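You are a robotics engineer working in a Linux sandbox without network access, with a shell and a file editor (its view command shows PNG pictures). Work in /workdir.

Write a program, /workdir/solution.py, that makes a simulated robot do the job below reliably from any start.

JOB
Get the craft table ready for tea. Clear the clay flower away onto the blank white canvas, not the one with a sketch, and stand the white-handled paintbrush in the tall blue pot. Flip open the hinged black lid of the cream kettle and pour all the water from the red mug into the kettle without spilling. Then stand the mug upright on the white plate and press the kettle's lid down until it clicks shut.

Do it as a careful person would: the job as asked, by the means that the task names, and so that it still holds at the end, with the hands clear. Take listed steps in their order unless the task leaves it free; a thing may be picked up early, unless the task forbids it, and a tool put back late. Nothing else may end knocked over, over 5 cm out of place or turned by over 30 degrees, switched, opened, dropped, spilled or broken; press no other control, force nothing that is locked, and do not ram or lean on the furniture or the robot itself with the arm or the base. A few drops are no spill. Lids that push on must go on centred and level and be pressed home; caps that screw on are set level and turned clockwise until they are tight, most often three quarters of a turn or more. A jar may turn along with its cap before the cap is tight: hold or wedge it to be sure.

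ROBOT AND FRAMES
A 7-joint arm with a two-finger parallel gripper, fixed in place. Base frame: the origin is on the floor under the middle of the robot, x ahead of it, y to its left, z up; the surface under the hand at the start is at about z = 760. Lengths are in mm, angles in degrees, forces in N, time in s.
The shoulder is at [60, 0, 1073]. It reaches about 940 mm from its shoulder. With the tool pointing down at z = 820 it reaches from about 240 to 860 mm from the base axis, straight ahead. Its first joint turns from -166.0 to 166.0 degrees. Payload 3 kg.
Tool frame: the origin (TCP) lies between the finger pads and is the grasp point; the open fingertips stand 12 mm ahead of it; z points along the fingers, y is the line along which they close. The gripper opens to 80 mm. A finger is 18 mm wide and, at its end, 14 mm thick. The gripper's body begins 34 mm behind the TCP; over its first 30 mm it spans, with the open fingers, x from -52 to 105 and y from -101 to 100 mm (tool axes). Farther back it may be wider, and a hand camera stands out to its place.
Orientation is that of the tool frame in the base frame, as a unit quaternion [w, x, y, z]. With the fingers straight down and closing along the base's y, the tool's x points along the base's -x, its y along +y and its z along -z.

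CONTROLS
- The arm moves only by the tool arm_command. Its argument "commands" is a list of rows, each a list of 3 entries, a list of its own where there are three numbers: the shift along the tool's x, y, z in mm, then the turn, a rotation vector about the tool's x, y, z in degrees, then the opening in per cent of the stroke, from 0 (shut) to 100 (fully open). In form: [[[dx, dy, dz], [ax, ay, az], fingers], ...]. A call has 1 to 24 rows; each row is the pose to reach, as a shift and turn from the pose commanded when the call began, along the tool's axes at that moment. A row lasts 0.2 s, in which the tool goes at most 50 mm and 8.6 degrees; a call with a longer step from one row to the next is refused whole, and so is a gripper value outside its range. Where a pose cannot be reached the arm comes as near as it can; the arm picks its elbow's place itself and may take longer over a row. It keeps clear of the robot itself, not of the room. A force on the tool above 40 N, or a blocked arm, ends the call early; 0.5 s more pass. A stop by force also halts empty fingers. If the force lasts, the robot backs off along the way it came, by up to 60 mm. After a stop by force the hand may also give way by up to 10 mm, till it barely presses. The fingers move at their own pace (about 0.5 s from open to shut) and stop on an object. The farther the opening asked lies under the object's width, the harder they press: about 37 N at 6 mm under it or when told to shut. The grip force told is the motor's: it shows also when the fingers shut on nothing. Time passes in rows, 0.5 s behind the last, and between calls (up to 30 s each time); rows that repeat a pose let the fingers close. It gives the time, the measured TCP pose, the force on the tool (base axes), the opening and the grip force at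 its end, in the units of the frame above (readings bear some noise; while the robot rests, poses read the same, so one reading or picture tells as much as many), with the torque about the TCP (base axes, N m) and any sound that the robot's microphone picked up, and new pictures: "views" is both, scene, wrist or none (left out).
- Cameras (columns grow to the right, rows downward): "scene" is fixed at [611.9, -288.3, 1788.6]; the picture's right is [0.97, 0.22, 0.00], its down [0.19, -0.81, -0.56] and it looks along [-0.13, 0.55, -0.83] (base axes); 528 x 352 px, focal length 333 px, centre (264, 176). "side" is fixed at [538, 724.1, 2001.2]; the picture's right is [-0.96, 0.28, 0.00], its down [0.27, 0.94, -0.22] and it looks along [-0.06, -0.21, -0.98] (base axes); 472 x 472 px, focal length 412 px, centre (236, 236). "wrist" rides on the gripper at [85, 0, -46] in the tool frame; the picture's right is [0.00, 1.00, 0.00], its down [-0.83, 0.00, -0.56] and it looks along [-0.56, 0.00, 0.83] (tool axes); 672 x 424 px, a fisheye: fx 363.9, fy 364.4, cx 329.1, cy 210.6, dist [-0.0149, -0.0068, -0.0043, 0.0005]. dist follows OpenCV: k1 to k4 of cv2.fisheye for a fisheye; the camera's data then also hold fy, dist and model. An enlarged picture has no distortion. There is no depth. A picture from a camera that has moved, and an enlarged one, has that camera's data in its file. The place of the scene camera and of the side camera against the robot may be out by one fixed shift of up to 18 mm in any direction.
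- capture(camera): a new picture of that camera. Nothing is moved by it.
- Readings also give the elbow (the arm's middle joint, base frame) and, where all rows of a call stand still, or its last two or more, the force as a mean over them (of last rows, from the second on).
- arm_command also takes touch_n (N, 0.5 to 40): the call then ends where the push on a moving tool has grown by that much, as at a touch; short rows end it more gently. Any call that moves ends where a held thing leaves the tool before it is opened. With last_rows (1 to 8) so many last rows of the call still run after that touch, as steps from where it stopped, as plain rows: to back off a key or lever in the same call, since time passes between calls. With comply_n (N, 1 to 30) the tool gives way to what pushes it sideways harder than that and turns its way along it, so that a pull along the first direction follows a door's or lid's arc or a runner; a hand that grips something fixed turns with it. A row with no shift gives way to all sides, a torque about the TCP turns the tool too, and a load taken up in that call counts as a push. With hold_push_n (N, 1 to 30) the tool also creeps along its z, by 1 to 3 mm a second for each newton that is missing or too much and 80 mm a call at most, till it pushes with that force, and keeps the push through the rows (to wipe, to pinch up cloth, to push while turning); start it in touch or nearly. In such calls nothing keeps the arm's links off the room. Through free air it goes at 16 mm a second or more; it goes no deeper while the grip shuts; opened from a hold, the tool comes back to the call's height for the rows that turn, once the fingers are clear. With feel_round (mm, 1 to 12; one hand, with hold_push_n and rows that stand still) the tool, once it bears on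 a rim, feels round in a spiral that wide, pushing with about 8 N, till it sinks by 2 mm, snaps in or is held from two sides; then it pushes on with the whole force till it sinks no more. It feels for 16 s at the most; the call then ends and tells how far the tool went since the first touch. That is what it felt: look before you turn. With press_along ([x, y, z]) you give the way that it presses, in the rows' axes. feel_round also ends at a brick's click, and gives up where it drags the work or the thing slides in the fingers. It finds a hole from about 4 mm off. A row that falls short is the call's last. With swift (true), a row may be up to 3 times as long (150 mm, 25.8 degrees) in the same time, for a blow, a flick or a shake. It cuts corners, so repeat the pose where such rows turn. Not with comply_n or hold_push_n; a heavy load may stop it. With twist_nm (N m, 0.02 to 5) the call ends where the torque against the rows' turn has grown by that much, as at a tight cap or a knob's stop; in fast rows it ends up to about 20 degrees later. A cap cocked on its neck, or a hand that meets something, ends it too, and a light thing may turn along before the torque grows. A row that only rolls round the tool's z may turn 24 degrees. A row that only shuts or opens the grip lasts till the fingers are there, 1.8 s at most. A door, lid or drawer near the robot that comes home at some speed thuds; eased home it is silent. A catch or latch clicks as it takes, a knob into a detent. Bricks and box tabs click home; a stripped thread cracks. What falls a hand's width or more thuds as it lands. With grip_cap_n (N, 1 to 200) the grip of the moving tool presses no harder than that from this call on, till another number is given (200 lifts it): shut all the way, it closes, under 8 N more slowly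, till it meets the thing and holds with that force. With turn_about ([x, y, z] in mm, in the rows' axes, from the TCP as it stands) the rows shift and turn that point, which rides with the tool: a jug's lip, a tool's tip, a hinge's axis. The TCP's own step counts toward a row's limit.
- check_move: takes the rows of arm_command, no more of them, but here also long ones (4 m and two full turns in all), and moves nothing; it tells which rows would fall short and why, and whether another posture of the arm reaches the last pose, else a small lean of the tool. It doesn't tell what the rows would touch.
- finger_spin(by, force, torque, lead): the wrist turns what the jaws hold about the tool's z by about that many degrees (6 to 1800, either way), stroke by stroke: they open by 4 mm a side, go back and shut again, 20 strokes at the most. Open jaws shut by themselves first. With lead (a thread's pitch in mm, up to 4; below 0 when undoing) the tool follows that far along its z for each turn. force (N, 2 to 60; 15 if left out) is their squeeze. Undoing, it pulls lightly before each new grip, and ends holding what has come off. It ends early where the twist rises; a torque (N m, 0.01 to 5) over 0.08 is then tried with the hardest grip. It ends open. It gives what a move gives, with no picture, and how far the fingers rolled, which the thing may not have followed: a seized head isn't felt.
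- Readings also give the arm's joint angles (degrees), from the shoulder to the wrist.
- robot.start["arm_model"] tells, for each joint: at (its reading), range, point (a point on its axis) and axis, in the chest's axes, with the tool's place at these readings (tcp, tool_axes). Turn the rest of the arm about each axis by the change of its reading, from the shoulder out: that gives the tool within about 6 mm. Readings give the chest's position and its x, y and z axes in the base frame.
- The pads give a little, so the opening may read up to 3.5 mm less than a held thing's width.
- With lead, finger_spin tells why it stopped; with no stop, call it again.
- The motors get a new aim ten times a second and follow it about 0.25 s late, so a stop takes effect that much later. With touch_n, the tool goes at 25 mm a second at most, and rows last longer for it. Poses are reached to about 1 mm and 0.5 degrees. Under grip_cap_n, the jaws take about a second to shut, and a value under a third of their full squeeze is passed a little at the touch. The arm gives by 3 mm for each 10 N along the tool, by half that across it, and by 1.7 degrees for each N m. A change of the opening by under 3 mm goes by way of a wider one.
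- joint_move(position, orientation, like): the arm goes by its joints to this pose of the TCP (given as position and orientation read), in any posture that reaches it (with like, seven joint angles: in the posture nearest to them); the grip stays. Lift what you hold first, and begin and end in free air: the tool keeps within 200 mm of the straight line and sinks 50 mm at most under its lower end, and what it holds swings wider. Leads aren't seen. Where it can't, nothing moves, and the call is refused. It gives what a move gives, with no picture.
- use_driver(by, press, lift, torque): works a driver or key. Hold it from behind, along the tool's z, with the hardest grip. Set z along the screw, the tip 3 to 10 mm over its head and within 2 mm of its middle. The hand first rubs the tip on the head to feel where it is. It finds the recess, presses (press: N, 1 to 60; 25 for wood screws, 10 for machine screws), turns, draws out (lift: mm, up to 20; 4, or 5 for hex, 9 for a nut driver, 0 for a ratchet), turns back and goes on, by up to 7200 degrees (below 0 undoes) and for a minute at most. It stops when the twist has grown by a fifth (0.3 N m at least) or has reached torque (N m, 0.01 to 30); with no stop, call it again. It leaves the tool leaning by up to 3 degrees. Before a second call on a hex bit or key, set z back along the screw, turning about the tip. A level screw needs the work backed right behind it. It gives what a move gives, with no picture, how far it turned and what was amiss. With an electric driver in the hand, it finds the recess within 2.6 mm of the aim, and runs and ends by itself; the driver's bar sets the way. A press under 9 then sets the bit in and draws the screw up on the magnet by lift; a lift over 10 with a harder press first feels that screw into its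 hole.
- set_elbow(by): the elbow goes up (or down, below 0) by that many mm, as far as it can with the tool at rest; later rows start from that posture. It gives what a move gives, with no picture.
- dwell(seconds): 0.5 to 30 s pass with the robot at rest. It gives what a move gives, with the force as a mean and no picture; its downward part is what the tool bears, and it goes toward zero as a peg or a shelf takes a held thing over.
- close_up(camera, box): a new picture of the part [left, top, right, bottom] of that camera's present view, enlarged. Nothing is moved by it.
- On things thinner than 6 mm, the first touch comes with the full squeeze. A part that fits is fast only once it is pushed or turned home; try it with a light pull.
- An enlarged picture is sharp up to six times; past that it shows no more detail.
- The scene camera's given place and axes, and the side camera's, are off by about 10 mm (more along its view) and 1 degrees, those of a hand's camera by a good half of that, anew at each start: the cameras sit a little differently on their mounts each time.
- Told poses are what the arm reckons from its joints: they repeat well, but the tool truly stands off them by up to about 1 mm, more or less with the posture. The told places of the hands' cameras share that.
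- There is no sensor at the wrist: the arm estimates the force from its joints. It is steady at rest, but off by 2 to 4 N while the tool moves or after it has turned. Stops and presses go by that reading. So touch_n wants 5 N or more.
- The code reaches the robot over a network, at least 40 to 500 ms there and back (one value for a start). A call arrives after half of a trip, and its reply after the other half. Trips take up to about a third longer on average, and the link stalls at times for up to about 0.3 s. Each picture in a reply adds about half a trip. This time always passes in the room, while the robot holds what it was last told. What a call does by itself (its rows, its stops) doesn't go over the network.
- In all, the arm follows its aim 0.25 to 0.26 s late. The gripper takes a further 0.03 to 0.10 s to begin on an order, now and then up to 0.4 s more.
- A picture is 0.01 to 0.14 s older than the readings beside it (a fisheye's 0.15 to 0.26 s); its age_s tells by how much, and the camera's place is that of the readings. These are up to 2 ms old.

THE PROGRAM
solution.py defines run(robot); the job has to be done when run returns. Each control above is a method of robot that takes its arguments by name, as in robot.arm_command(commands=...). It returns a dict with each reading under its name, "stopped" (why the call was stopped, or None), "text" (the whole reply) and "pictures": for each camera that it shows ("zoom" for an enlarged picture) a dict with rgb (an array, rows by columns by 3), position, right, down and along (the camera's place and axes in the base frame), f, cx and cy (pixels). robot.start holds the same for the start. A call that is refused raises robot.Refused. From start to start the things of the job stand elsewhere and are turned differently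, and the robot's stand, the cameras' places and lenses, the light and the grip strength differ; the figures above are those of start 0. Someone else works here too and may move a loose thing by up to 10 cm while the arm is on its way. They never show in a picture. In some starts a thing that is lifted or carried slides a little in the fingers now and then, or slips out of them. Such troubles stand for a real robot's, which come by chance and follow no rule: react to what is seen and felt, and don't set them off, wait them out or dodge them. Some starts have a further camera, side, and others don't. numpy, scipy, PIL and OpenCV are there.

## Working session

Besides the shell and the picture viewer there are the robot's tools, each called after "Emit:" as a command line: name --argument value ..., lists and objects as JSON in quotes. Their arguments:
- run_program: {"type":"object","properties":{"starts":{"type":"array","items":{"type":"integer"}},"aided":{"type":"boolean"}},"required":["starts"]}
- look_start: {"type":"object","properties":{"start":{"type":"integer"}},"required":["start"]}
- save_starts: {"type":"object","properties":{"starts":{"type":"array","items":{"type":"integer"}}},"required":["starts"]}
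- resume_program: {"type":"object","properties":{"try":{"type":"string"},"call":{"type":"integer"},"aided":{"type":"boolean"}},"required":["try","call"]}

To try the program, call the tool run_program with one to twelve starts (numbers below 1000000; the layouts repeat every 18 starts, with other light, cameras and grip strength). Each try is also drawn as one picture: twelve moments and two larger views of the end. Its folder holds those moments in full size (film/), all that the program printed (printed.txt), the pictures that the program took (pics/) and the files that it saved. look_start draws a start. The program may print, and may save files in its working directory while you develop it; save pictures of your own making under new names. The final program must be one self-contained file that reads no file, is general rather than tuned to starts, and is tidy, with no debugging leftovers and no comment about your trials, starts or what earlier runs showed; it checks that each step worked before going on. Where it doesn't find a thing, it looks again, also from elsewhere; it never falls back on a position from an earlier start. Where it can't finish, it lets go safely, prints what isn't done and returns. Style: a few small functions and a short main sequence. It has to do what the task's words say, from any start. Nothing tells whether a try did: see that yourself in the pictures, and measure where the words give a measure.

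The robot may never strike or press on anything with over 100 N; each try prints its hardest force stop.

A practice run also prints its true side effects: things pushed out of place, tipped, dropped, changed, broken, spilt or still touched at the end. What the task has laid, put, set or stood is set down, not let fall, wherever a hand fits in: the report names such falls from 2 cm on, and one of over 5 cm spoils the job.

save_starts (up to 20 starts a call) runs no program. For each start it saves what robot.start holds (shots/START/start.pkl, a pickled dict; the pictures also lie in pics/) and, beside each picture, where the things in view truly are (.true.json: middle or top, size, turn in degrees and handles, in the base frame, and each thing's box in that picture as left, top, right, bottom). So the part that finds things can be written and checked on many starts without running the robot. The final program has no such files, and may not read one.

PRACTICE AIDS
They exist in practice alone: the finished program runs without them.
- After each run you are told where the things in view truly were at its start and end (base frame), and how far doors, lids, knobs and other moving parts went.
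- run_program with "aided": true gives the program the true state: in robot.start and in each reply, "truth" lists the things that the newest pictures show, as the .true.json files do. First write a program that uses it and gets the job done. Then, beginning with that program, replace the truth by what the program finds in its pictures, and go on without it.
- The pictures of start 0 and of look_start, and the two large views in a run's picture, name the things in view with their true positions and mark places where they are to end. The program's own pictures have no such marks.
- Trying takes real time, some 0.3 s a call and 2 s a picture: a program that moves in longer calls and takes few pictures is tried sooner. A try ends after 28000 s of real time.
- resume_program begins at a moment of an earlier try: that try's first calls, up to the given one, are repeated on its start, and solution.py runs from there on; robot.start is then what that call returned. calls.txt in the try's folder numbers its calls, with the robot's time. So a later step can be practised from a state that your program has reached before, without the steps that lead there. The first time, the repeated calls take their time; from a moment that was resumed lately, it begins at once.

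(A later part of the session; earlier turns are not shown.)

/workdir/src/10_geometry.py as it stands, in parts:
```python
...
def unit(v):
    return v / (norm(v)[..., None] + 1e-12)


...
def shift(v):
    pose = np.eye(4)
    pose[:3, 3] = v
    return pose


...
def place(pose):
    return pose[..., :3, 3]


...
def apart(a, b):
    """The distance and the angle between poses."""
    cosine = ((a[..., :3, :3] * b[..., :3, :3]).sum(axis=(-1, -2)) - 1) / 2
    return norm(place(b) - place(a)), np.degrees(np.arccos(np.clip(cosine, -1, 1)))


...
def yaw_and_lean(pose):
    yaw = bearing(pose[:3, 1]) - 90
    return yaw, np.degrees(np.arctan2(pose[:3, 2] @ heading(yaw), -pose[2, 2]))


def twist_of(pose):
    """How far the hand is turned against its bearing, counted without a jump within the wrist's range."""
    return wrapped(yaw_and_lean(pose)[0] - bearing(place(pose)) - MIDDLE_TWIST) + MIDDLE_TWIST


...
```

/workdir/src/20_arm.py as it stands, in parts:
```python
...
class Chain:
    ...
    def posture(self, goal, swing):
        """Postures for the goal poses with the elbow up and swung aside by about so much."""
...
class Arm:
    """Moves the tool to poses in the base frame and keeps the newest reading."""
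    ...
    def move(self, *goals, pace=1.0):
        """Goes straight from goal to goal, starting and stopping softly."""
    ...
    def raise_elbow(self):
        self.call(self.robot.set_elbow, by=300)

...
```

Emit:
run_program --starts '[150,151,152,153,154,155,156,157,158,159,160,161]'

```text
start 150: the program ran to its end; ended at 805 s after 403 calls; force stops 0; side effects: none; picture: runs/042_start150/film.png
truly, at the start (base frame, mm): clay flower middle [700.0, 381.0, 789.0], turned 180.0 degrees; blank canvas middle [670.0, 34.0, 768.0], turned 73.0 degrees; flat paintbrush middle [583.0, 305.0, 772.0], turned -1.0 degrees; brush pot top [924.0, 96.0, 764.0], turned 149.0 degrees; kettle lid middle [364.0, 449.0, 959.0], turned to -0.0 degrees (shut 0.0, open 82.0); mug middle [329.0, 66.0, 807.0], turned 172.0 degrees; kettle middle [336.0, 450.0, 858.0], turned 180.0 degrees; side plate middle [316.0, 755.0, 770.0], turned 14.0 degrees
truly, at the end (base frame, mm): clay flower middle [650.0, 33.0, 794.0], turned 120.0 degrees; blank canvas middle [670.0, 34.0, 768.0], turned 73.0 degrees; flat paintbrush middle [938.0, 80.0, 845.0], turned -49.0 degrees; brush pot top [924.0, 96.0, 764.0], turned 149.0 degrees; kettle lid middle [365.0, 449.0, 959.0], turned to -0.0 degrees (shut 0.0, open 82.0); mug middle [300.0, 755.0, 814.0], turned -168.0 degrees; kettle middle [337.0, 450.0, 858.0], turned -179.0 degrees; side plate middle [316.0, 755.0, 770.0], turned 14.0 degrees
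truly, parts that move: kettle lid turns from 0 (shut) to 82 (open) degrees: -0 at the start, -0 to 82 on the way, -0 at the end; kettle switch turns from 0 (shut) to 14 (open) degrees: -0 at the start, -0 to -0 on the way, 0 at the end; silver bottle flip lid turns from 0 (shut) to 150 (open) degrees: -0 at the start, -0 to -0 on the way, -0 at the end; dryer switch turns from -10 (shut) to 10 (open) degrees: -10 at the start, -10 to -10 on the way, -10 at the end; dryer heat dial turns from -50 (shut) to 50 (open) degrees: -50 at the start, -50 to -50 on the way, -50 at the end; ivory bottle flip lid turns from 0 (shut) to 150 (open) degrees: -0 at the start, -0 to -0 on the way, -0 at the end; stone taupe bottle flip lid turns from 0 (shut) to 150 (open) degrees: -0 at the start, -0 to -0 on the way, -0 at the end; right table drawer slides from 0 (shut) to 330 (open) mm: 0 at the start, 0 to 0 on the way, 0 at the end

start 151: the program ran to its end; ended at 938 s after 494 calls; force stops 0; side effects: none; picture: runs/042_start151/film.png
truly, at the start (base frame, mm): clay flower middle [699.0, 231.0, 789.0], turned 180.0 degrees; blank canvas middle [671.0, -108.0, 768.0], turned -146.0 degrees; flat paintbrush middle [543.0, 259.0, 772.0], turned -72.0 degrees; brush pot top [945.0, -92.0, 764.0], turned -125.0 degrees; kettle lid middle [281.0, 306.0, 959.0], turned to -0.0 degrees (shut 0.0, open 82.0); mug middle [454.0, 79.0, 807.0], turned 152.0 degrees; kettle middle [308.0, 308.0, 858.0], turned 5.0 degrees; side plate middle [430.0, 612.0, 770.0], turned -108.0 degrees; kettle switch middle [341.0, 214.0, 782.0], turned to -0.0 degrees (shut 0.0, open 14.0)
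truly, at the end (base frame, mm): clay flower middle [647.0, -112.0, 794.0], turned -163.0 degrees; blank canvas middle [671.0, -108.0, 768.0], turned -146.0 degrees; flat paintbrush middle [946.0, -93.0, 857.0], turned 155.0 degrees; brush pot top [945.0, -92.0, 764.0], turned -125.0 degrees; kettle lid middle [278.0, 306.0, 959.0], turned to -0.0 degrees (shut 0.0, open 82.0); mug middle [422.0, 629.0, 814.0], turned 132.0 degrees; kettle middle [306.0, 309.0, 858.0], turned 7.0 degrees; side plate middle [430.0, 612.0, 770.0], turned -108.0 degrees
truly, parts that move: kettle lid turns from 0 (shut) to 82 (open) degrees: -0 at the start, -0 to 81.8 on the way, -0 at the end; kettle switch turns from 0 (shut) to 14 (open) degrees: -0 at the start, -0 to -0 on the way, 0 at the end; silver bottle flip lid turns from 0 (shut) to 150 (open) degrees: -0 at the start, -0 to -0 on the way, -0 at the end; ivory bottle flip lid turns from 0 (shut) to 150 (open) degrees: -0 at the start, -0 to -0 on the way, -0 at the end; stone taupe bottle flip lid turns from 0 (shut) to 150 (open) degrees: -0 at the start, -0 to -0 on the way, -0 at the end; dryer switch turns from -10 (shut) to 10 (open) degrees: -10 at the start, -10 to -10 on the way, -10 at the end; dryer heat dial turns from -50 (shut) to 50 (open) degrees: -50 at the start, -50 to -50 on the way, -50 at the end; right table drawer slides from 0 (shut) to 330 (open) mm: 0 at the start, 0 to 0 on the way, 0 at the end
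Setback while trying to lay the clay flower on the blank canvas: stopped in row 5: the held thing left the tool; the commanded pose is now the measured one
Setback while trying to lay the clay flower on the blank canvas: stopped in row 5: the held thing left the tool; the commanded pose is now the measured one
Setback while trying to stand the mug on the white plate: what is held has shifted in the fingers

start 152: the program ran to its end; ended at 639 s after 380 calls; force stops 0; side effects: none; picture: runs/042_start152/film.png
truly, at the start (base frame, mm): clay flower middle [749.0, 281.0, 789.0], turned -180.0 degrees; blank canvas middle [724.0, -56.0, 768.0], turned 110.0 degrees; flat paintbrush middle [612.0, 431.0, 772.0], turned 58.0 degrees; brush pot top [938.0, 25.0, 764.0], turned 83.0 degrees; kettle lid middle [406.0, 386.0, 959.0], turned to -0.0 degrees (shut 0.0, open 82.0); mug middle [308.0, 155.0, 807.0], turned -66.0 degrees; kettle middle [396.0, 412.0, 858.0], turned 113.0 degrees; side plate middle [472.0, 786.0, 770.0], turned -169.0 degrees
truly, at the end (base frame, mm): clay flower middle [703.0, -63.0, 794.0], turned 165.0 degrees; blank canvas middle [724.0, -56.0, 768.0], turned 110.0 degrees; flat paintbrush middle [953.0, 10.0, 845.0], turned -47.0 degrees; brush pot top [938.0, 25.0, 764.0], turned 83.0 degrees; kettle lid middle [407.0, 383.0, 959.0], turned to -0.0 degrees (shut 0.0, open 82.0); mug middle [457.0, 780.0, 814.0], turned -166.0 degrees; kettle middle [396.0, 409.0, 858.0], turned 115.0 degrees; side plate middle [472.0, 786.0, 770.0], turned -169.0 degrees
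truly, parts that move: kettle lid turns from 0 (shut) to 82 (open) degrees: -0 at the start, -0 to 81.9 on the way, -0 at the end; kettle switch turns from 0 (shut) to 14 (open) degrees: -0 at the start, -0 to -0 on the way, 0 at the end; silver bottle flip lid turns from 0 (shut) to 150 (open) degrees: -0 at the start, -0 to -0 on the way, -0 at the end; ivory bottle flip lid turns from 0 (shut) to 150 (open) degrees: -0 at the start, -0 to -0 on the way, -0 at the end; dryer switch turns from -10 (shut) to 10 (open) degrees: -10 at the start, -10 to -10 on the way, -10 at the end; dryer heat dial turns from -50 (shut) to 50 (open) degrees: -50 at the start, -50 to -50 on the way, -50 at the end; stone taupe bottle flip lid turns from 0 (shut) to 150 (open) degrees: -0 at the start, -0 to -0 on the way, -0 at the end; raw sienna bottle flip lid turns from 0 (shut) to 150 (open) degrees: 0 at the start, 0 to 0 on the way, 0 at the end

start 153: the program ran to its end; ended at 748 s after 441 calls; force stops 0; side effects: none; picture: runs/042_start153/film.png
truly, at the start (base frame, mm): clay flower middle [749.0, 331.0, 789.0], turned -180.0 degrees; blank canvas middle [710.0, 1.0, 768.0], turned 147.0 degrees; flat paintbrush middle [617.0, 247.0, 772.0], turned 133.0 degrees; brush pot top [948.0, 11.0, 764.0], turned -6.0 degrees; kettle lid middle [378.0, 370.0, 959.0], turned to -0.0 degrees (shut 0.0, open 82.0); mug middle [504.0, 95.0, 807.0], turned -79.0 degrees; kettle middle [374.0, 398.0, 858.0], turned 99.0 degrees; side plate middle [412.0, 729.0, 770.0], turned 73.0 degrees
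truly, at the end (base frame, mm): clay flower middle [689.0, 4.0, 794.0], turned -135.0 degrees; blank canvas middle [710.0, 1.0, 768.0], turned 147.0 degrees; flat paintbrush middle [966.0, 0.0, 845.0], turned -39.0 degrees; brush pot top [948.0, 11.0, 764.0], turned -6.0 degrees; kettle lid middle [377.0, 368.0, 959.0], turned to -0.0 degrees (shut 0.0, open 82.0); mug middle [399.0, 714.0, 814.0], turned -119.0 degrees; kettle middle [374.0, 396.0, 858.0], turned 97.0 degrees; side plate middle [412.0, 729.0, 770.0], turned 73.0 degrees
truly, parts that move: kettle lid turns from 0 (shut) to 82 (open) degrees: -0 at the start, -0 to 82 on the way, -0 at the end; kettle switch turns from 0 (shut) to 14 (open) degrees: -0 at the start, -0 to -0 on the way, 0 at the end; silver bottle flip lid turns from 0 (shut) to 150 (open) degrees: -0 at the start, -0 to -0 on the way, -0 at the end; dryer switch turns from -10 (shut) to 10 (open) degrees: -10 at the start, -10 to -10 on the way, -10 at the end; dryer heat dial turns from -50 (shut) to 50 (open) degrees: -50 at the start, -50 to -50 on the way, -50 at the end; stone taupe bottle flip lid turns from 0 (shut) to 150 (open) degrees: -0 at the start, -0 to -0 on the way, -0 at the end; ivory bottle flip lid turns from 0 (shut) to 150 (open) degrees: -0 at the start, -0 to -0 on the way, -0 at the end; snow white bottle flip lid turns from 0 (shut) to 150 (open) degrees: -0 at the start, -0 to -0 on the way, -0 at the end
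Setback while trying to lay the clay flower on the blank canvas: stopped in row 10: the held thing left the tool; the commanded pose is now the measured one
Setback while trying to stand the mug on the white plate: what is held has shifted in the fingers

start 154: the program ran to its end; ended at 627 s after 379 calls; force stops 0; side effects: none; picture: runs/042_start154/film.png
truly, at the start (base frame, mm): clay flower middle [699.0, 231.0, 789.0], turned 180.0 degrees; blank canvas middle [704.0, -94.0, 768.0], turned 7.0 degrees; flat paintbrush middle [569.0, 147.0, 772.0], turned 142.0 degrees; brush pot top [966.0, -21.0, 764.0], turned -172.0 degrees; kettle lid middle [317.0, 185.0, 959.0], turned to -0.0 degrees (shut 0.0, open 82.0); mug middle [462.0, -25.0, 807.0], turned 33.0 degrees; kettle middle [296.0, 203.0, 858.0], turned 141.0 degrees; side plate middle [305.0, 569.0, 770.0], turned 171.0 degrees; silver bottle flip lid middle [771.0, 220.0, 872.0], turned to -0.0 degrees (shut 0.0, open 150.0); paint cap middle [771.0, 219.0, 861.0], turned 180.0 degrees
truly, at the end (base frame, mm): clay flower middle [680.0, -100.0, 794.0], turned 165.0 degrees; blank canvas middle [704.0, -94.0, 768.0], turned 7.0 degrees; flat paintbrush middle [982.0, -36.0, 845.0], turned -35.0 degrees; brush pot top [966.0, -21.0, 764.0], turned -172.0 degrees; kettle lid middle [320.0, 184.0, 959.0], turned to -0.0 degrees (shut 0.0, open 82.0); mug middle [323.0, 571.0, 814.0], turned -4.0 degrees; kettle middle [298.0, 202.0, 858.0], turned 143.0 degrees; side plate middle [305.0, 569.0, 770.0], turned 171.0 degrees
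truly, parts that move: kettle lid turns from 0 (shut) to 82 (open) degrees: -0 at the start, -0 to 82 on the way, -0 at the end; silver bottle flip lid turns from 0 (shut) to 150 (open) degrees: -0 at the start, -0 to -0 on the way, -0 at the end; kettle switch turns from 0 (shut) to 14 (open) degrees: -0 at the start, -0 to -0 on the way, 0 at the end; ivory bottle flip lid turns from 0 (shut) to 150 (open) degrees: -0 at the start, -0 to -0 on the way, -0 at the end; stone taupe bottle flip lid turns from 0 (shut) to 150 (open) degrees: -0 at the start, -0 to -0 on the way, -0 at the end; dryer switch turns from -10 (shut) to 10 (open) degrees: -10 at the start, -10 to -10 on the way, -10 at the end; dryer heat dial turns from -50 (shut) to 50 (open) degrees: -50 at the start, -50 to -50 on the way, -50 at the end; right table drawer slides from 0 (shut) to 330 (open) mm: 0 at the start, 0 to 0 on the way, 0 at the end

start 155: the program ran to its end; ended at 661 s after 399 calls; force stops 0; side effects: none; picture: runs/042_start155/film.png
truly, at the start (base frame, mm): clay flower middle [749.0, 481.0, 789.0], turned -180.0 degrees; blank canvas middle [745.0, 171.0, 768.0], turned 9.0 degrees; flat paintbrush middle [588.0, 393.0, 772.0], turned 76.0 degrees; brush pot top [938.0, 165.0, 764.0], turned 116.0 degrees; kettle lid middle [330.0, 562.0, 959.0], turned to -0.0 degrees (shut 0.0, open 82.0); mug middle [293.0, 241.0, 807.0], turned -83.0 degrees; kettle middle [358.0, 560.0, 858.0], turned -4.0 degrees; side plate middle [432.0, 807.0, 770.0], turned -34.0 degrees
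truly, at the end (base frame, mm): clay flower middle [727.0, 172.0, 794.0], turned 151.0 degrees; blank canvas middle [745.0, 171.0, 768.0], turned 9.0 degrees; flat paintbrush middle [955.0, 152.0, 845.0], turned -35.0 degrees; brush pot top [938.0, 165.0, 764.0], turned 116.0 degrees; kettle lid middle [380.0, 559.0, 1016.0], turned to 81.9 degrees (shut 0.0, open 82.0); mug middle [419.0, 799.0, 814.0], turned 133.0 degrees; kettle middle [358.0, 560.0, 858.0], turned -4.0 degrees; side plate middle [432.0, 807.0, 770.0], turned -34.0 degrees
truly, parts that move: kettle lid turns from 0 (shut) to 82 (open) degrees: -0 at the start, -0 to 82 on the way, 81.9 at the end; kettle switch turns from 0 (shut) to 14 (open) degrees: -0 at the start, -0 to -0 on the way, 0 at the end; dryer switch turns from -10 (shut) to 10 (open) degrees: -10 at the start, -10 to -10 on the way, -10 at the end; dryer heat dial turns from -50 (shut) to 50 (open) degrees: -50 at the start, -50 to -50 on the way, -50 at the end; silver bottle flip lid turns from 0 (shut) to 150 (open) degrees: -0 at the start, -0 to -0 on the way, -0 at the end; ivory bottle flip lid turns from 0 (shut) to 150 (open) degrees: -0 at the start, -0 to -0 on the way, -0 at the end; stone taupe bottle flip lid turns from 0 (shut) to 150 (open) degrees: -0 at the start, -0 to -0 on the way, -0 at the end; right table drawer slides from 0 (shut) to 330 (open) mm: 0 at the start, 0 to 0 on the way, 0 at the end
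Setback while trying to stand the mug on the white plate: the arm fell short
Setback while trying to stand the mug on the white plate: the arm fell short
Setback while trying to stand the mug on the white plate: the arm fell short
Setback while trying to stand the mug on the white plate: the arm fell short
Setback while trying to stand the mug on the white plate: the arm fell short
Setback while trying to stand the mug on the white plate: the arm fell short
Setback while trying to stand the mug on the white plate: the arm fell short
Setback while trying to stand the mug on the white plate: the arm fell short
Setback while trying to set down what is still in the hand: the arm fell short
Setback while trying to set down what is still in the hand: the arm fell short
Setback while trying to set down what is still in the hand: the arm fell short
Setback while trying to set down what is still in the hand: the arm fell short
Setback while trying to set down what is still in the hand: the arm fell short
Setback while trying to set down what is still in the hand: the arm fell short
Setback while trying to set down what is still in the hand: the arm fell short
Setback while trying to set down what is still in the hand: the arm fell short
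Not done: stand the mug on the white plate; press the kettle's lid shut

start 156: the program ran to its end; ended at 831 s after 387 calls; force stops 0; side effects: none; picture: runs/042_start156/film.png
truly, at the start (base frame, mm): clay flower middle [700.0, 381.0, 789.0], turned 180.0 degrees; blank canvas middle [600.0, 29.0, 768.0], turned -90.0 degrees; flat paintbrush middle [536.0, 457.0, 772.0], turned 99.0 degrees; brush pot top [972.0, 76.0, 764.0], turned 7.0 degrees; kettle lid middle [313.0, 411.0, 959.0], turned to -0.0 degrees (shut 0.0, open 82.0); mug middle [399.0, 166.0, 807.0], turned -18.0 degrees; kettle middle [341.0, 417.0, 858.0], turned 13.0 degrees; side plate middle [436.0, 716.0, 770.0], turned -79.0 degrees; red paint dish middle [450.0, -30.0, 773.0], turned 180.0 degrees
truly, at the end (base frame, mm): clay flower middle [578.0, 24.0, 794.0], turned -119.0 degrees; blank canvas middle [600.0, 29.0, 768.0], turned -90.0 degrees; flat paintbrush middle [952.0, 93.0, 852.0], turned 138.0 degrees; brush pot top [972.0, 76.0, 764.0], turned 7.0 degrees; kettle lid middle [310.0, 411.0, 959.0], turned to -0.0 degrees (shut 0.0, open 82.0); mug middle [430.0, 702.0, 814.0], turned -101.0 degrees; kettle middle [338.0, 415.0, 858.0], turned 10.0 degrees; side plate middle [436.0, 716.0, 770.0], turned -79.0 degrees
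truly, parts that move: kettle lid turns from 0 (shut) to 82 (open) degrees: -0 at the start, -0 to 82 on the way, -0 at the end; kettle switch turns from 0 (shut) to 14 (open) degrees: -0 at the start, -0 to -0 on the way, 0 at the end; silver bottle flip lid turns from 0 (shut) to 150 (open) degrees: -0 at the start, -0 to -0 on the way, -0 at the end; dryer switch turns from -10 (shut) to 10 (open) degrees: -10 at the start, -10 to -10 on the way, -10 at the end; dryer heat dial turns from -50 (shut) to 50 (open) degrees: -50 at the start, -50 to -50 on the way, -50 at the end; ivory bottle flip lid turns from 0 (shut) to 150 (open) degrees: -0 at the start, -0 to -0 on the way, -0 at the end; stone taupe bottle flip lid turns from 0 (shut) to 150 (open) degrees: -0 at the start, -0 to -0 on the way, -0 at the end; raw sienna bottle flip lid turns from 0 (shut) to 150 (open) degrees: 0 at the start, 0 to 0 on the way, 0 at the end

start 157: the program ran to its end; ended at 654 s after 364 calls; force stops 0; side effects: none; picture: runs/042_start157/film.png
truly, at the start (base frame, mm): clay flower middle [700.0, 331.0, 789.0], turned 180.0 degrees; blank canvas middle [607.0, -2.0, 768.0], turned -102.0 degrees; flat paintbrush middle [584.0, 256.0, 772.0], turned -7.0 degrees; brush pot top [942.0, 60.0, 764.0], turned 148.0 degrees; kettle lid middle [378.0, 426.0, 959.0], turned to -0.0 degrees (shut 0.0, open 82.0); mug middle [304.0, 163.0, 807.0], turned 100.0 degrees; kettle middle [405.0, 421.0, 858.0], turned -9.0 degrees; side plate middle [317.0, 821.0, 770.0], turned 91.0 degrees
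truly, at the end (base frame, mm): clay flower middle [585.0, -10.0, 794.0], turned -134.0 degrees; blank canvas middle [607.0, -2.0, 768.0], turned -102.0 degrees; flat paintbrush middle [963.0, 63.0, 845.0], turned 10.0 degrees; brush pot top [942.0, 60.0, 764.0], turned 148.0 degrees; kettle lid middle [376.0, 426.0, 959.0], turned to -0.0 degrees (shut 0.0, open 82.0); mug middle [331.0, 821.0, 814.0], turned -14.0 degrees; kettle middle [404.0, 422.0, 858.0], turned -8.0 degrees; side plate middle [317.0, 821.0, 770.0], turned 91.0 degrees
truly, parts that move: kettle lid turns from 0 (shut) to 82 (open) degrees: -0 at the start, -0 to 81.8 on the way, -0 at the end; kettle switch turns from 0 (shut) to 14 (open) degrees: -0 at the start, -0 to -0 on the way, 0 at the end; silver bottle flip lid turns from 0 (shut) to 150 (open) degrees: -0 at the start, -0 to -0 on the way, -0 at the end; dryer switch turns from -10 (shut) to 10 (open) degrees: -10 at the start, -10 to -10 on the way, -10 at the end; ivory bottle flip lid turns from 0 (shut) to 150 (open) degrees: -0 at the start, -0 to -0 on the way, -0 at the end; dryer heat dial turns from -50 (shut) to 50 (open) degrees: -50 at the start, -50 to -50 on the way, -50 at the end; stone taupe bottle flip lid turns from 0 (shut) to 150 (open) degrees: -0 at the start, -0 to -0 on the way, -0 at the end; slate grey bottle flip lid turns from 0 (shut) to 150 (open) degrees: 0 at the start, 0 to 0 on the way, 0 at the end

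start 158: the program ran to its end; ended at 664 s after 382 calls; force stops 0; side effects: none; picture: runs/042_start158/film.png
truly, at the start (base frame, mm): clay flower middle [699.0, 331.0, 789.0], turned -180.0 degrees; blank canvas middle [660.0, 2.0, 768.0], turned -25.0 degrees; flat paintbrush middle [566.0, 269.0, 772.0], turned -141.0 degrees; brush pot top [931.0, 38.0, 764.0], turned 97.0 degrees; kettle lid middle [326.0, 363.0, 959.0], turned to -0.0 degrees (shut 0.0, open 82.0); mug middle [458.0, 110.0, 807.0], turned 114.0 degrees; kettle middle [327.0, 391.0, 858.0], turned 88.0 degrees; side plate middle [338.0, 775.0, 770.0], turned 47.0 degrees
truly, at the end (base frame, mm): clay flower middle [639.0, -4.0, 794.0], turned -135.0 degrees; blank canvas middle [660.0, 2.0, 768.0], turned -25.0 degrees; flat paintbrush middle [942.0, 20.0, 845.0], turned -53.0 degrees; brush pot top [931.0, 38.0, 764.0], turned 97.0 degrees; kettle lid middle [326.0, 361.0, 959.0], turned to -0.0 degrees (shut 0.0, open 82.0); mug middle [326.0, 765.0, 814.0], turned -119.0 degrees; kettle middle [326.0, 389.0, 858.0], turned 90.0 degrees; side plate middle [338.0, 775.0, 770.0], turned 47.0 degrees
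truly, parts that move: kettle lid turns from 0 (shut) to 82 (open) degrees: -0 at the start, -0 to 81.9 on the way, -0 at the end; kettle switch turns from 0 (shut) to 14 (open) degrees: -0 at the start, -0 to -0 on the way, 0 at the end; silver bottle flip lid turns from 0 (shut) to 150 (open) degrees: -0 at the start, -0 to -0 on the way, -0 at the end; dryer switch turns from -10 (shut) to 10 (open) degrees: -10 at the start, -10 to -10 on the way, -10 at the end; ivory bottle flip lid turns from 0 (shut) to 150 (open) degrees: -0 at the start, -0 to -0 on the way, -0 at the end; dryer heat dial turns from -50 (shut) to 50 (open) degrees: -50 at the start, -50 to -50 on the way, -50 at the end; stone taupe bottle flip lid turns from 0 (shut) to 150 (open) degrees: -0 at the start, -0 to -0 on the way, -0 at the end; slate grey bottle flip lid turns from 0 (shut) to 150 (open) degrees: 0 at the start, 0 to 0 on the way, 0 at the end

start 159: the program ran to its end; ended at 640 s after 379 calls; force stops 0; side effects: none; picture: runs/042_start159/film.png
truly, at the start (base frame, mm): clay flower middle [750.0, 381.0, 789.0], turned 180.0 degrees; blank canvas middle [654.0, 52.0, 768.0], turned 104.0 degrees; flat paintbrush middle [645.0, 345.0, 772.0], turned 108.0 degrees; brush pot top [962.0, 35.0, 764.0], turned 164.0 degrees; kettle lid middle [380.0, 437.0, 959.0], turned to -0.0 degrees (shut 0.0, open 82.0); mug middle [465.0, 113.0, 807.0], turned -63.0 degrees; kettle middle [352.0, 443.0, 858.0], turned 169.0 degrees; side plate middle [349.0, 790.0, 770.0], turned 133.0 degrees
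truly, at the end (base frame, mm): clay flower middle [632.0, 51.0, 794.0], turned -135.0 degrees; blank canvas middle [654.0, 52.0, 768.0], turned 104.0 degrees; flat paintbrush middle [977.0, 20.0, 845.0], turned -39.0 degrees; brush pot top [962.0, 35.0, 764.0], turned 164.0 degrees; kettle lid middle [382.0, 436.0, 959.0], turned to -0.0 degrees (shut 0.0, open 82.0); mug middle [347.0, 776.0, 814.0], turned -109.0 degrees; kettle middle [355.0, 442.0, 858.0], turned 168.0 degrees; side plate middle [349.0, 790.0, 770.0], turned 133.0 degrees
truly, parts that move: kettle lid turns from 0 (shut) to 82 (open) degrees: -0 at the start, -0 to 82 on the way, -0 at the end; kettle switch turns from 0 (shut) to 14 (open) degrees: -0 at the start, -0 to -0 on the way, 0 at the end; silver bottle flip lid turns from 0 (shut) to 150 (open) degrees: -0 at the start, -0 to -0 on the way, -0 at the end; dryer switch turns from -10 (shut) to 10 (open) degrees: -10 at the start, -10 to -10 on the way, -10 at the end; dryer heat dial turns from -50 (shut) to 50 (open) degrees: -50 at the start, -50 to -50 on the way, -50 at the end; ivory bottle flip lid turns from 0 (shut) to 150 (open) degrees: -0 at the start, -0 to -0 on the way, -0 at the end; stone taupe bottle flip lid turns from 0 (shut) to 150 (open) degrees: -0 at the start, -0 to -0 on the way, -0 at the end; raw sienna bottle flip lid turns from 0 (shut) to 150 (open) degrees: 0 at the start, 0 to 0 on the way, 0 at the end

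start 160: the program ran to its end; ended at 780 s after 388 calls; force stops 0; side effects: none; picture: runs/042_start160/film.png
truly, at the start (base frame, mm): clay flower middle [750.0, 281.0, 789.0], turned 180.0 degrees; blank canvas middle [670.0, -83.0, 768.0], turned 90.0 degrees; flat paintbrush middle [604.0, 264.0, 772.0], turned -107.0 degrees; brush pot top [829.0, -73.0, 764.0], turned 154.0 degrees; kettle lid middle [370.0, 317.0, 959.0], turned to -0.0 degrees (shut 0.0, open 82.0); mug middle [500.0, 138.0, 807.0], turned 178.0 degrees; kettle middle [397.0, 318.0, 858.0], turned 4.0 degrees; side plate middle [440.0, 737.0, 770.0], turned 143.0 degrees
truly, at the end (base frame, mm): clay flower middle [648.0, -83.0, 794.0], turned -164.0 degrees; blank canvas middle [670.0, -83.0, 768.0], turned 90.0 degrees; flat paintbrush middle [846.0, -61.0, 845.0], turned 38.0 degrees; brush pot top [829.0, -73.0, 764.0], turned 154.0 degrees; kettle lid middle [370.0, 317.0, 959.0], turned to -0.0 degrees (shut 0.0, open 82.0); mug middle [430.0, 745.0, 814.0], turned 177.0 degrees; kettle middle [398.0, 319.0, 858.0], turned 5.0 degrees; side plate middle [440.0, 737.0, 770.0], turned 143.0 degrees
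truly, parts that move: kettle lid turns from 0 (shut) to 82 (open) degrees: -0 at the start, -0 to 81.8 on the way, -0 at the end; kettle switch turns from 0 (shut) to 14 (open) degrees: -0 at the start, -0 to -0 on the way, 0 at the end; silver bottle flip lid turns from 0 (shut) to 150 (open) degrees: -0 at the start, -0 to -0 on the way, -0 at the end; ivory bottle flip lid turns from 0 (shut) to 150 (open) degrees: -0 at the start, -0 to -0 on the way, -0 at the end; dryer switch turns from -10 (shut) to 10 (open) degrees: -10 at the start, -10 to -10 on the way, -10 at the end; dryer heat dial turns from -50 (shut) to 50 (open) degrees: -50 at the start, -50 to -50 on the way, -50 at the end; stone taupe bottle flip lid turns from 0 (shut) to 150 (open) degrees: -0 at the start, -0 to -0 on the way, -0 at the end
Setback while trying to pour the water from the red mug into the kettle: what is held has shifted in the fingers

start 161: the program ran to its end; ended at 820 s after 429 calls; force stops 0; side effects: none; picture: runs/042_start161/film.png
truly, at the start (base frame, mm): clay flower middle [835.0, -296.0, 789.0], turned 135.0 degrees; blank canvas middle [557.0, -494.0, 768.0], turned 134.0 degrees; flat paintbrush middle [734.0, -220.0, 772.0], turned -64.0 degrees; brush pot top [680.0, -611.0, 764.0], turned -174.0 degrees; kettle lid middle [545.0, -36.0, 959.0], turned to -0.0 degrees (shut 0.0, open 82.0); mug middle [438.0, -199.0, 807.0], turned -142.0 degrees; kettle middle [527.0, -14.0, 858.0], turned 130.0 degrees; side plate middle [759.0, 151.0, 770.0], turned -102.0 degrees
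truly, at the end (base frame, mm): clay flower middle [540.0, -478.0, 794.0], turned 150.0 degrees; blank canvas middle [557.0, -494.0, 768.0], turned 134.0 degrees; flat paintbrush middle [678.0, -632.0, 845.0], turned -99.0 degrees; brush pot top [680.0, -611.0, 764.0], turned -174.0 degrees; kettle lid middle [546.0, -38.0, 959.0], turned to -0.0 degrees (shut 0.0, open 82.0); mug middle [745.0, 141.0, 814.0], turned -151.0 degrees; kettle middle [529.0, -15.0, 858.0], turned 128.0 degrees; side plate middle [759.0, 151.0, 770.0], turned -103.0 degrees
truly, parts that move: kettle lid turns from 0 (shut) to 82 (open) degrees: -0 at the start, -0 to 81.9 on the way, -0 at the end; kettle switch turns from 0 (shut) to 14 (open) degrees: -0 at the start, -0 to -0 on the way, 0 at the end; dryer switch turns from -10 (shut) to 10 (open) degrees: -10 at the start, -10 to -10 on the way, -10 at the end; silver bottle flip lid turns from 0 (shut) to 150 (open) degrees: -0 at the start, -0 to -0 on the way, -0 at the end; ivory bottle flip lid turns from 0 (shut) to 150 (open) degrees: -0 at the start, -0 to -0 on the way, -0 at the end; stone taupe bottle flip lid turns from 0 (shut) to 150 (open) degrees: -0 at the start, -0 to -0 on the way, -0 at the end; dryer heat dial turns from -50 (shut) to 50 (open) degrees: -50 at the start, -50 to -50 on the way, -50 at the end; raw sienna bottle flip lid turns from 0 (shut) to 150 (open) degrees: 0 at the start, 0 to 0 on the way, 0 at the end
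Setback while trying to pour the water from the red mug into the kettle: the mug has slid towards the fingertips
Setback while trying to stand the mug on the white plate: what is held has shifted in the fingers
```

View /workdir/runs/042_start155/film.png

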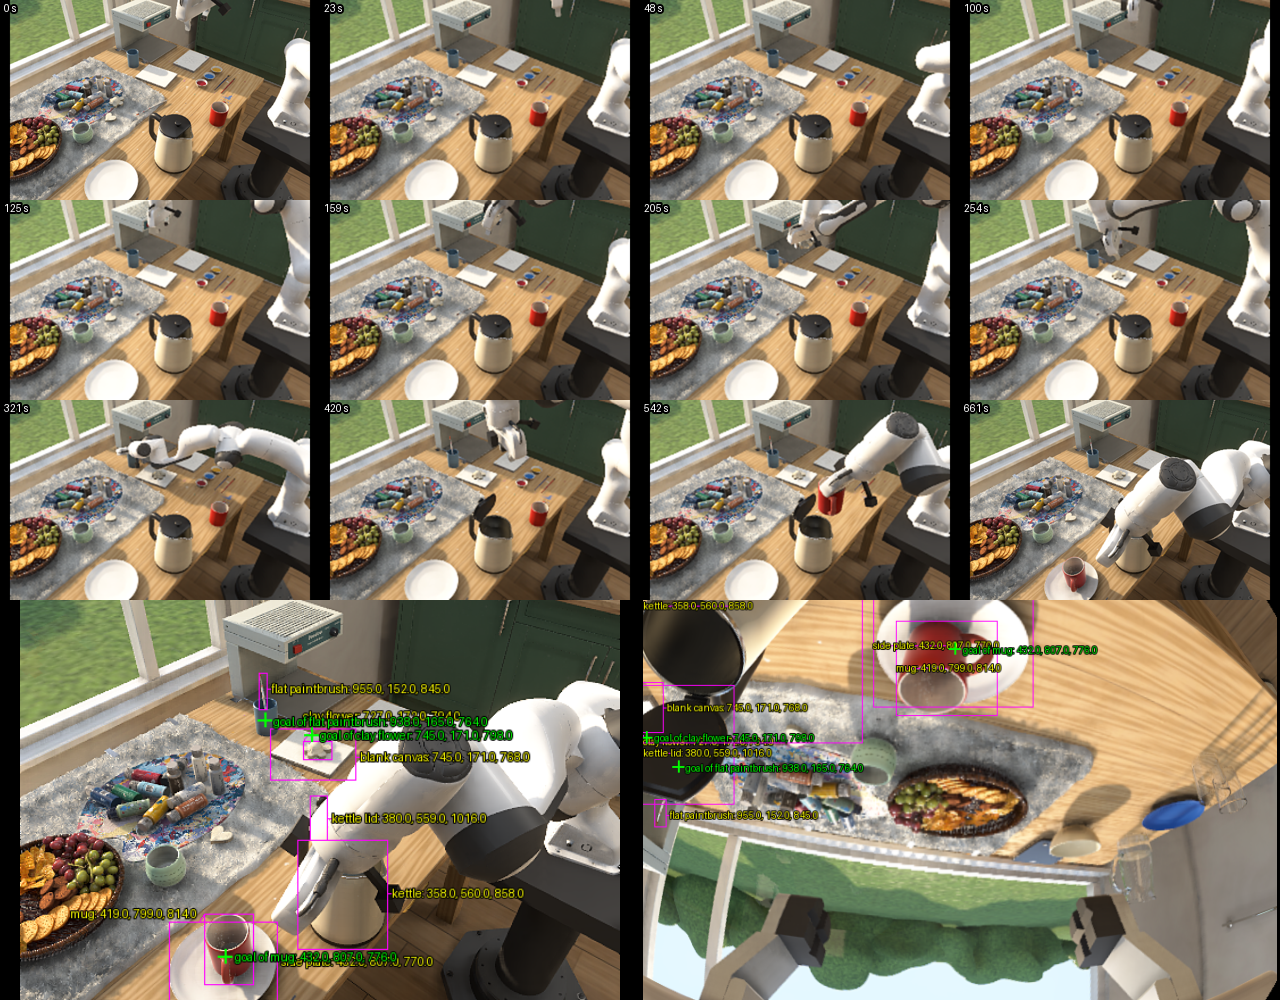

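```bash
cd /workdir && cp solution.py dev/solution_042.py; sed -n 335,372p runs/042_start155/calls.txt | tr '\n' ';'; echo; for f in $(ls runs/042_start155/pics/*wrist.json | tail -5); do echo $f; cut -c1-150 $f; echo; done
```

```text
335 558.5 s arm_command;336 562.1 s dwell;337 563.2 s dwell;338 563.2 s capture;339 567.0 s arm_command;340 570.2 s arm_command;341 573.5 s arm_command;342 575.0 s set_elbow;343 583.6 s arm_command;344 587.2 s joint_move;345 589.6 s arm_command;346 590.7 s dwell;347 590.8 s capture;348 595.4 s arm_command;349 598.8 s arm_command;350 599.9 s dwell;351 600.0 s capture;352 601.2 s arm_command;353 604.6 s arm_command;354 605.8 s arm_command;355 607.2 s arm_command;356 608.5 s arm_command;357 609.7 s arm_command;358 611.3 s arm_command;359 612.2 s arm_command;360 613.4 s arm_command;361 615.0 s arm_command;362 615.9 s arm_command;363 616.9 s arm_command;364 618.4 s arm_command;365 619.4 s arm_command;366 620.4 s arm_command;367 621.9 s arm_command;368 622.9 s arm_command;369 623.9 s arm_command;370 625.3 s arm_command;371 626.5 s arm_command;372 627.5 s arm_command;
runs/042_start155/pics/362_wrist.json
{"position": [443.1, 118.3, 989.8], "right": [-0.6842, -0.7294, 0.002], "down": [-0.3141, 0.2971, 0.9017], "along": [-0.6582, 0.6163, -0.4324], "f": 3

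runs/042_start155/pics/370_wrist.json
{"position": [165.4, 691.1, 1145.8], "right": [0.1772, 0.9841, 0.0087], "down": [0.4291, -0.0852, 0.8993], "along": [0.8857, -0.1556, -0.4374], "f": 3

runs/042_start155/pics/380_wrist.json
{"position": [336.2, 524.5, 1215.3], "right": [0.1766, 0.9843, -0.0026], "down": [0.635, -0.1159, -0.7638], "along": [-0.7521, 0.1332, -0.6455], "f": 

runs/042_start155/pics/390_wrist.json
{"position": [189.6, 651.7, 1040.5], "right": [-0.8738, 0.4863, 0.0085], "down": [0.2199, 0.3794, 0.8987], "along": [0.4338, 0.7872, -0.4385], "f": 36

runs/042_start155/pics/394_wrist.json
{"position": [322.5, 761.1, 883.8], "right": [0.0912, 0.9958, 0.008], "down": [0.4311, -0.0467, 0.9011], "along": [0.8977, -0.0787, -0.4336], "f": 363
```

```bash
cd /workdir && cat src/10_geometry.py src/20_arm.py > solution.py; cat >> solution.py <<'E'
def run(robot):
    np.set_printoptions(precision=1,suppress=True)
    arm=Arm(robot); arm.opening=34/.8; print(robot.start['text'][:600]); print(arm.chain.low,arm.chain.high)
    cam=shift([189.6, 651.7, 1040.5]); cam[:3,:3]=np.transpose([[-0.8738, 0.4863, 0.0085],[0.2199, 0.3794, 0.8987],[0.4338, 0.7872, -0.4385]])
    rel=shift([85.5,0,-47.5]); rel[:3,:3]=np.transpose([[0,1,0],unit(np.array([-.83,0,-.56])),unit(np.array([-.56,0,.83]))])
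    goal=cam@np.linalg.inv(rel); print(place(goal),yaw_and_lean(goal),twist_of(goal),twist_of(arm.pose))
    print('planned',[arm.chain.posture(goal[None],s)[0] for s in (0,-35,35,-70,70)])
    real=robot.arm_command
    class R:
        Refused=robot.Refused; set_elbow=robot.set_elbow
        def arm_command(s,**k):
            o=real(**k); print(o['text'][:330].replace('\n',' ')); return o
    arm.robot=R()
    for k in range(2):
        try: arm.move(goal,pace=0.8)
        except Setback as e: print(e)
        print(apart(arm.pose,goal),arm.joints)
        arm.raise_elbow(); print(arm.joints)
E
```

```text
(no output)
```

Emit:
resume_program --try "042_start155" --call 355

```text
start 155: the program crashed; ended at 609 s after 1 calls; force stops 0; side effects: none; picture: runs/043_start155/film.png
truly, at the start (base frame, mm): clay flower middle [749.0, 481.0, 789.0], turned -180.0 degrees; blank canvas middle [745.0, 171.0, 768.0], turned 9.0 degrees; flat paintbrush middle [588.0, 393.0, 772.0], turned 76.0 degrees; brush pot top [938.0, 165.0, 764.0], turned 116.0 degrees; kettle lid middle [330.0, 562.0, 959.0], turned to -0.0 degrees (shut 0.0, open 82.0); mug middle [293.0, 241.0, 807.0], turned -83.0 degrees; kettle middle [358.0, 560.0, 858.0], turned -4.0 degrees; side plate middle [432.0, 807.0, 770.0], turned -34.0 degrees
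truly, at the end (base frame, mm): clay flower middle [727.0, 172.0, 794.0], turned 151.0 degrees; blank canvas middle [745.0, 171.0, 768.0], turned 9.0 degrees; flat paintbrush middle [955.0, 152.0, 845.0], turned -35.0 degrees; brush pot top [938.0, 165.0, 764.0], turned 116.0 degrees; kettle lid middle [380.0, 559.0, 1016.0], turned to 81.9 degrees (shut 0.0, open 82.0); mug middle [419.0, 799.0, 814.0], turned 133.0 degrees; kettle middle [358.0, 560.0, 858.0], turned -4.0 degrees; side plate middle [432.0, 807.0, 770.0], turned -34.0 degrees; water pot middle [693.0, 734.0, 800.0], turned -180.0 degrees; kettle switch middle [375.0, 462.0, 782.0], turned to 0.0 degrees (shut 0.0, open 14.0); clay heart middle [694.0, 584.0, 774.0], turned 180.0 degrees; tea biscuit middle [724.0, 888.0, 792.0], turned 177.0 degrees; tea biscuit middle [731.0, 873.0, 790.0], turned 177.0 degrees; grape middle [741.0, 841.0, 785.0], turned -180.0 degrees; grape middle [754.0, 833.0, 799.0], turned -180.0 degrees; grape middle [767.0, 817.0, 807.0], turned -180.0 degrees
truly, parts that move: kettle lid turns from 0 (shut) to 82 (open) degrees: -0 at the start, -0 to 82 on the way, 81.9 at the end; kettle switch turns from 0 (shut) to 14 (open) degrees: -0 at the start, -0 to -0 on the way, 0 at the end; dryer switch turns from -10 (shut) to 10 (open) degrees: -10 at the start, -10 to -10 on the way, -10 at the end; dryer heat dial turns from -50 (shut) to 50 (open) degrees: -50 at the start, -50 to -50 on the way, -50 at the end; silver bottle flip lid turns from 0 (shut) to 150 (open) degrees: -0 at the start, -0 to -0 on the way, -0 at the end; ivory bottle flip lid turns from 0 (shut) to 150 (open) degrees: -0 at the start, -0 to -0 on the way, -0 at the end; stone taupe bottle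 flip lid turns from 0 (shut) to 150 (open) degrees: -0 at the start, -0 to -0 on the way, -0 at the end; right table drawer slides from 0 (shut) to 330 (open) mm: 0 at the start, 0 to 0 on the way, 0 at the end
time: 607.2
position: [420.3, 752.7, 884.3]
orientation: [0.259, 0.046, 0.965, -0.009]
contact_force: [-1.0, -1.1, 0.0]
moment: [0.09, -0.11, 0.02]
gripper_width: 34.1
finger_force: 0.0
joint angles: [73.4, 82.6, -17.3, 16.8, -12.5, 74.3, 80.4]
elbow: [175.9, 303.0, 1036.1]
joints allow a turn about the tool's z of: [40.0, -290.0]
chest position: [-0.0, 0.0, 1073.1]
chest axes: [[1.0, 0.0, 0.0], [0.0, 1.0, 0.0], [0.0, 0.0, 1.0]]
[-164.  -99. -164.    6. -164.  -33. -209.] [164.  99. 164. 174. 164. 179. 119.]
[ 237.2  737.2 1042.1] (np.float64(60.90254525259434), np.float64(29.989145237498374)) -11.262527178614093 -66.18051731134094
planned [array([ 79.6,  26.4,  -3. ,  96.3, -13.2,  28.9,  26.5]), array([ 53.8,  29.3,  27.1,  94.7, -36.3,  33.6,  39.9]), array([106. ,  30.5, -33.1,  96.3,  13.9,  29. ,   9.7]), array([ 39.3,  35.6,  46.3,  93.1, -51.9,  39.8,  47.5]), array([121. ,  38.9, -52.3,  94.7,  36.1,  33.5,  -3.3])]
time: 608.6 position: [409.8, 753.3, 893.7] orientation: [0.258, 0.016, 0.966, 0.0] contact_force: [-0.9, -2.0, -0.3] moment: [0.19, 0.0, 0.04] gripper_width: 34.1 finger_force: 0.0 joint angles: [72.2, 87.9, -16.6, 5.7, -12.3, 78.0, 76.5] elbow: [179.9, 296.1, 1005.1] out of reach, approached as far as the arm can: row 4 (row 4
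the arm fell short
(np.float64(228.21128897140287), np.float64(62.67256252727522)) [ 72.2  87.9 -16.6   5.7 -12.3  78.   76.5]
Traceback (most recent call last):
  File "solution.py", line 334, in run
    arm.raise_elbow(); print(arm.joints)
    ~~~~~~~~~~~~~~~^^
  File "solution.py", line 301, in raise_elbow
    self.call(self.robot.set_elbow, by=300)
    ~~~~~~~~~^^^^^^^^^^^^^^^^^^^^^^^^^^^^^^
  File "solution.py", line 264, in call
    return self.read(control(**arguments))
                     ~~~~~~~^^^^^^^^^^^^^
TypeError: Robot.__getattr__.<locals>.call() takes 0 positional arguments but 1 was given
```

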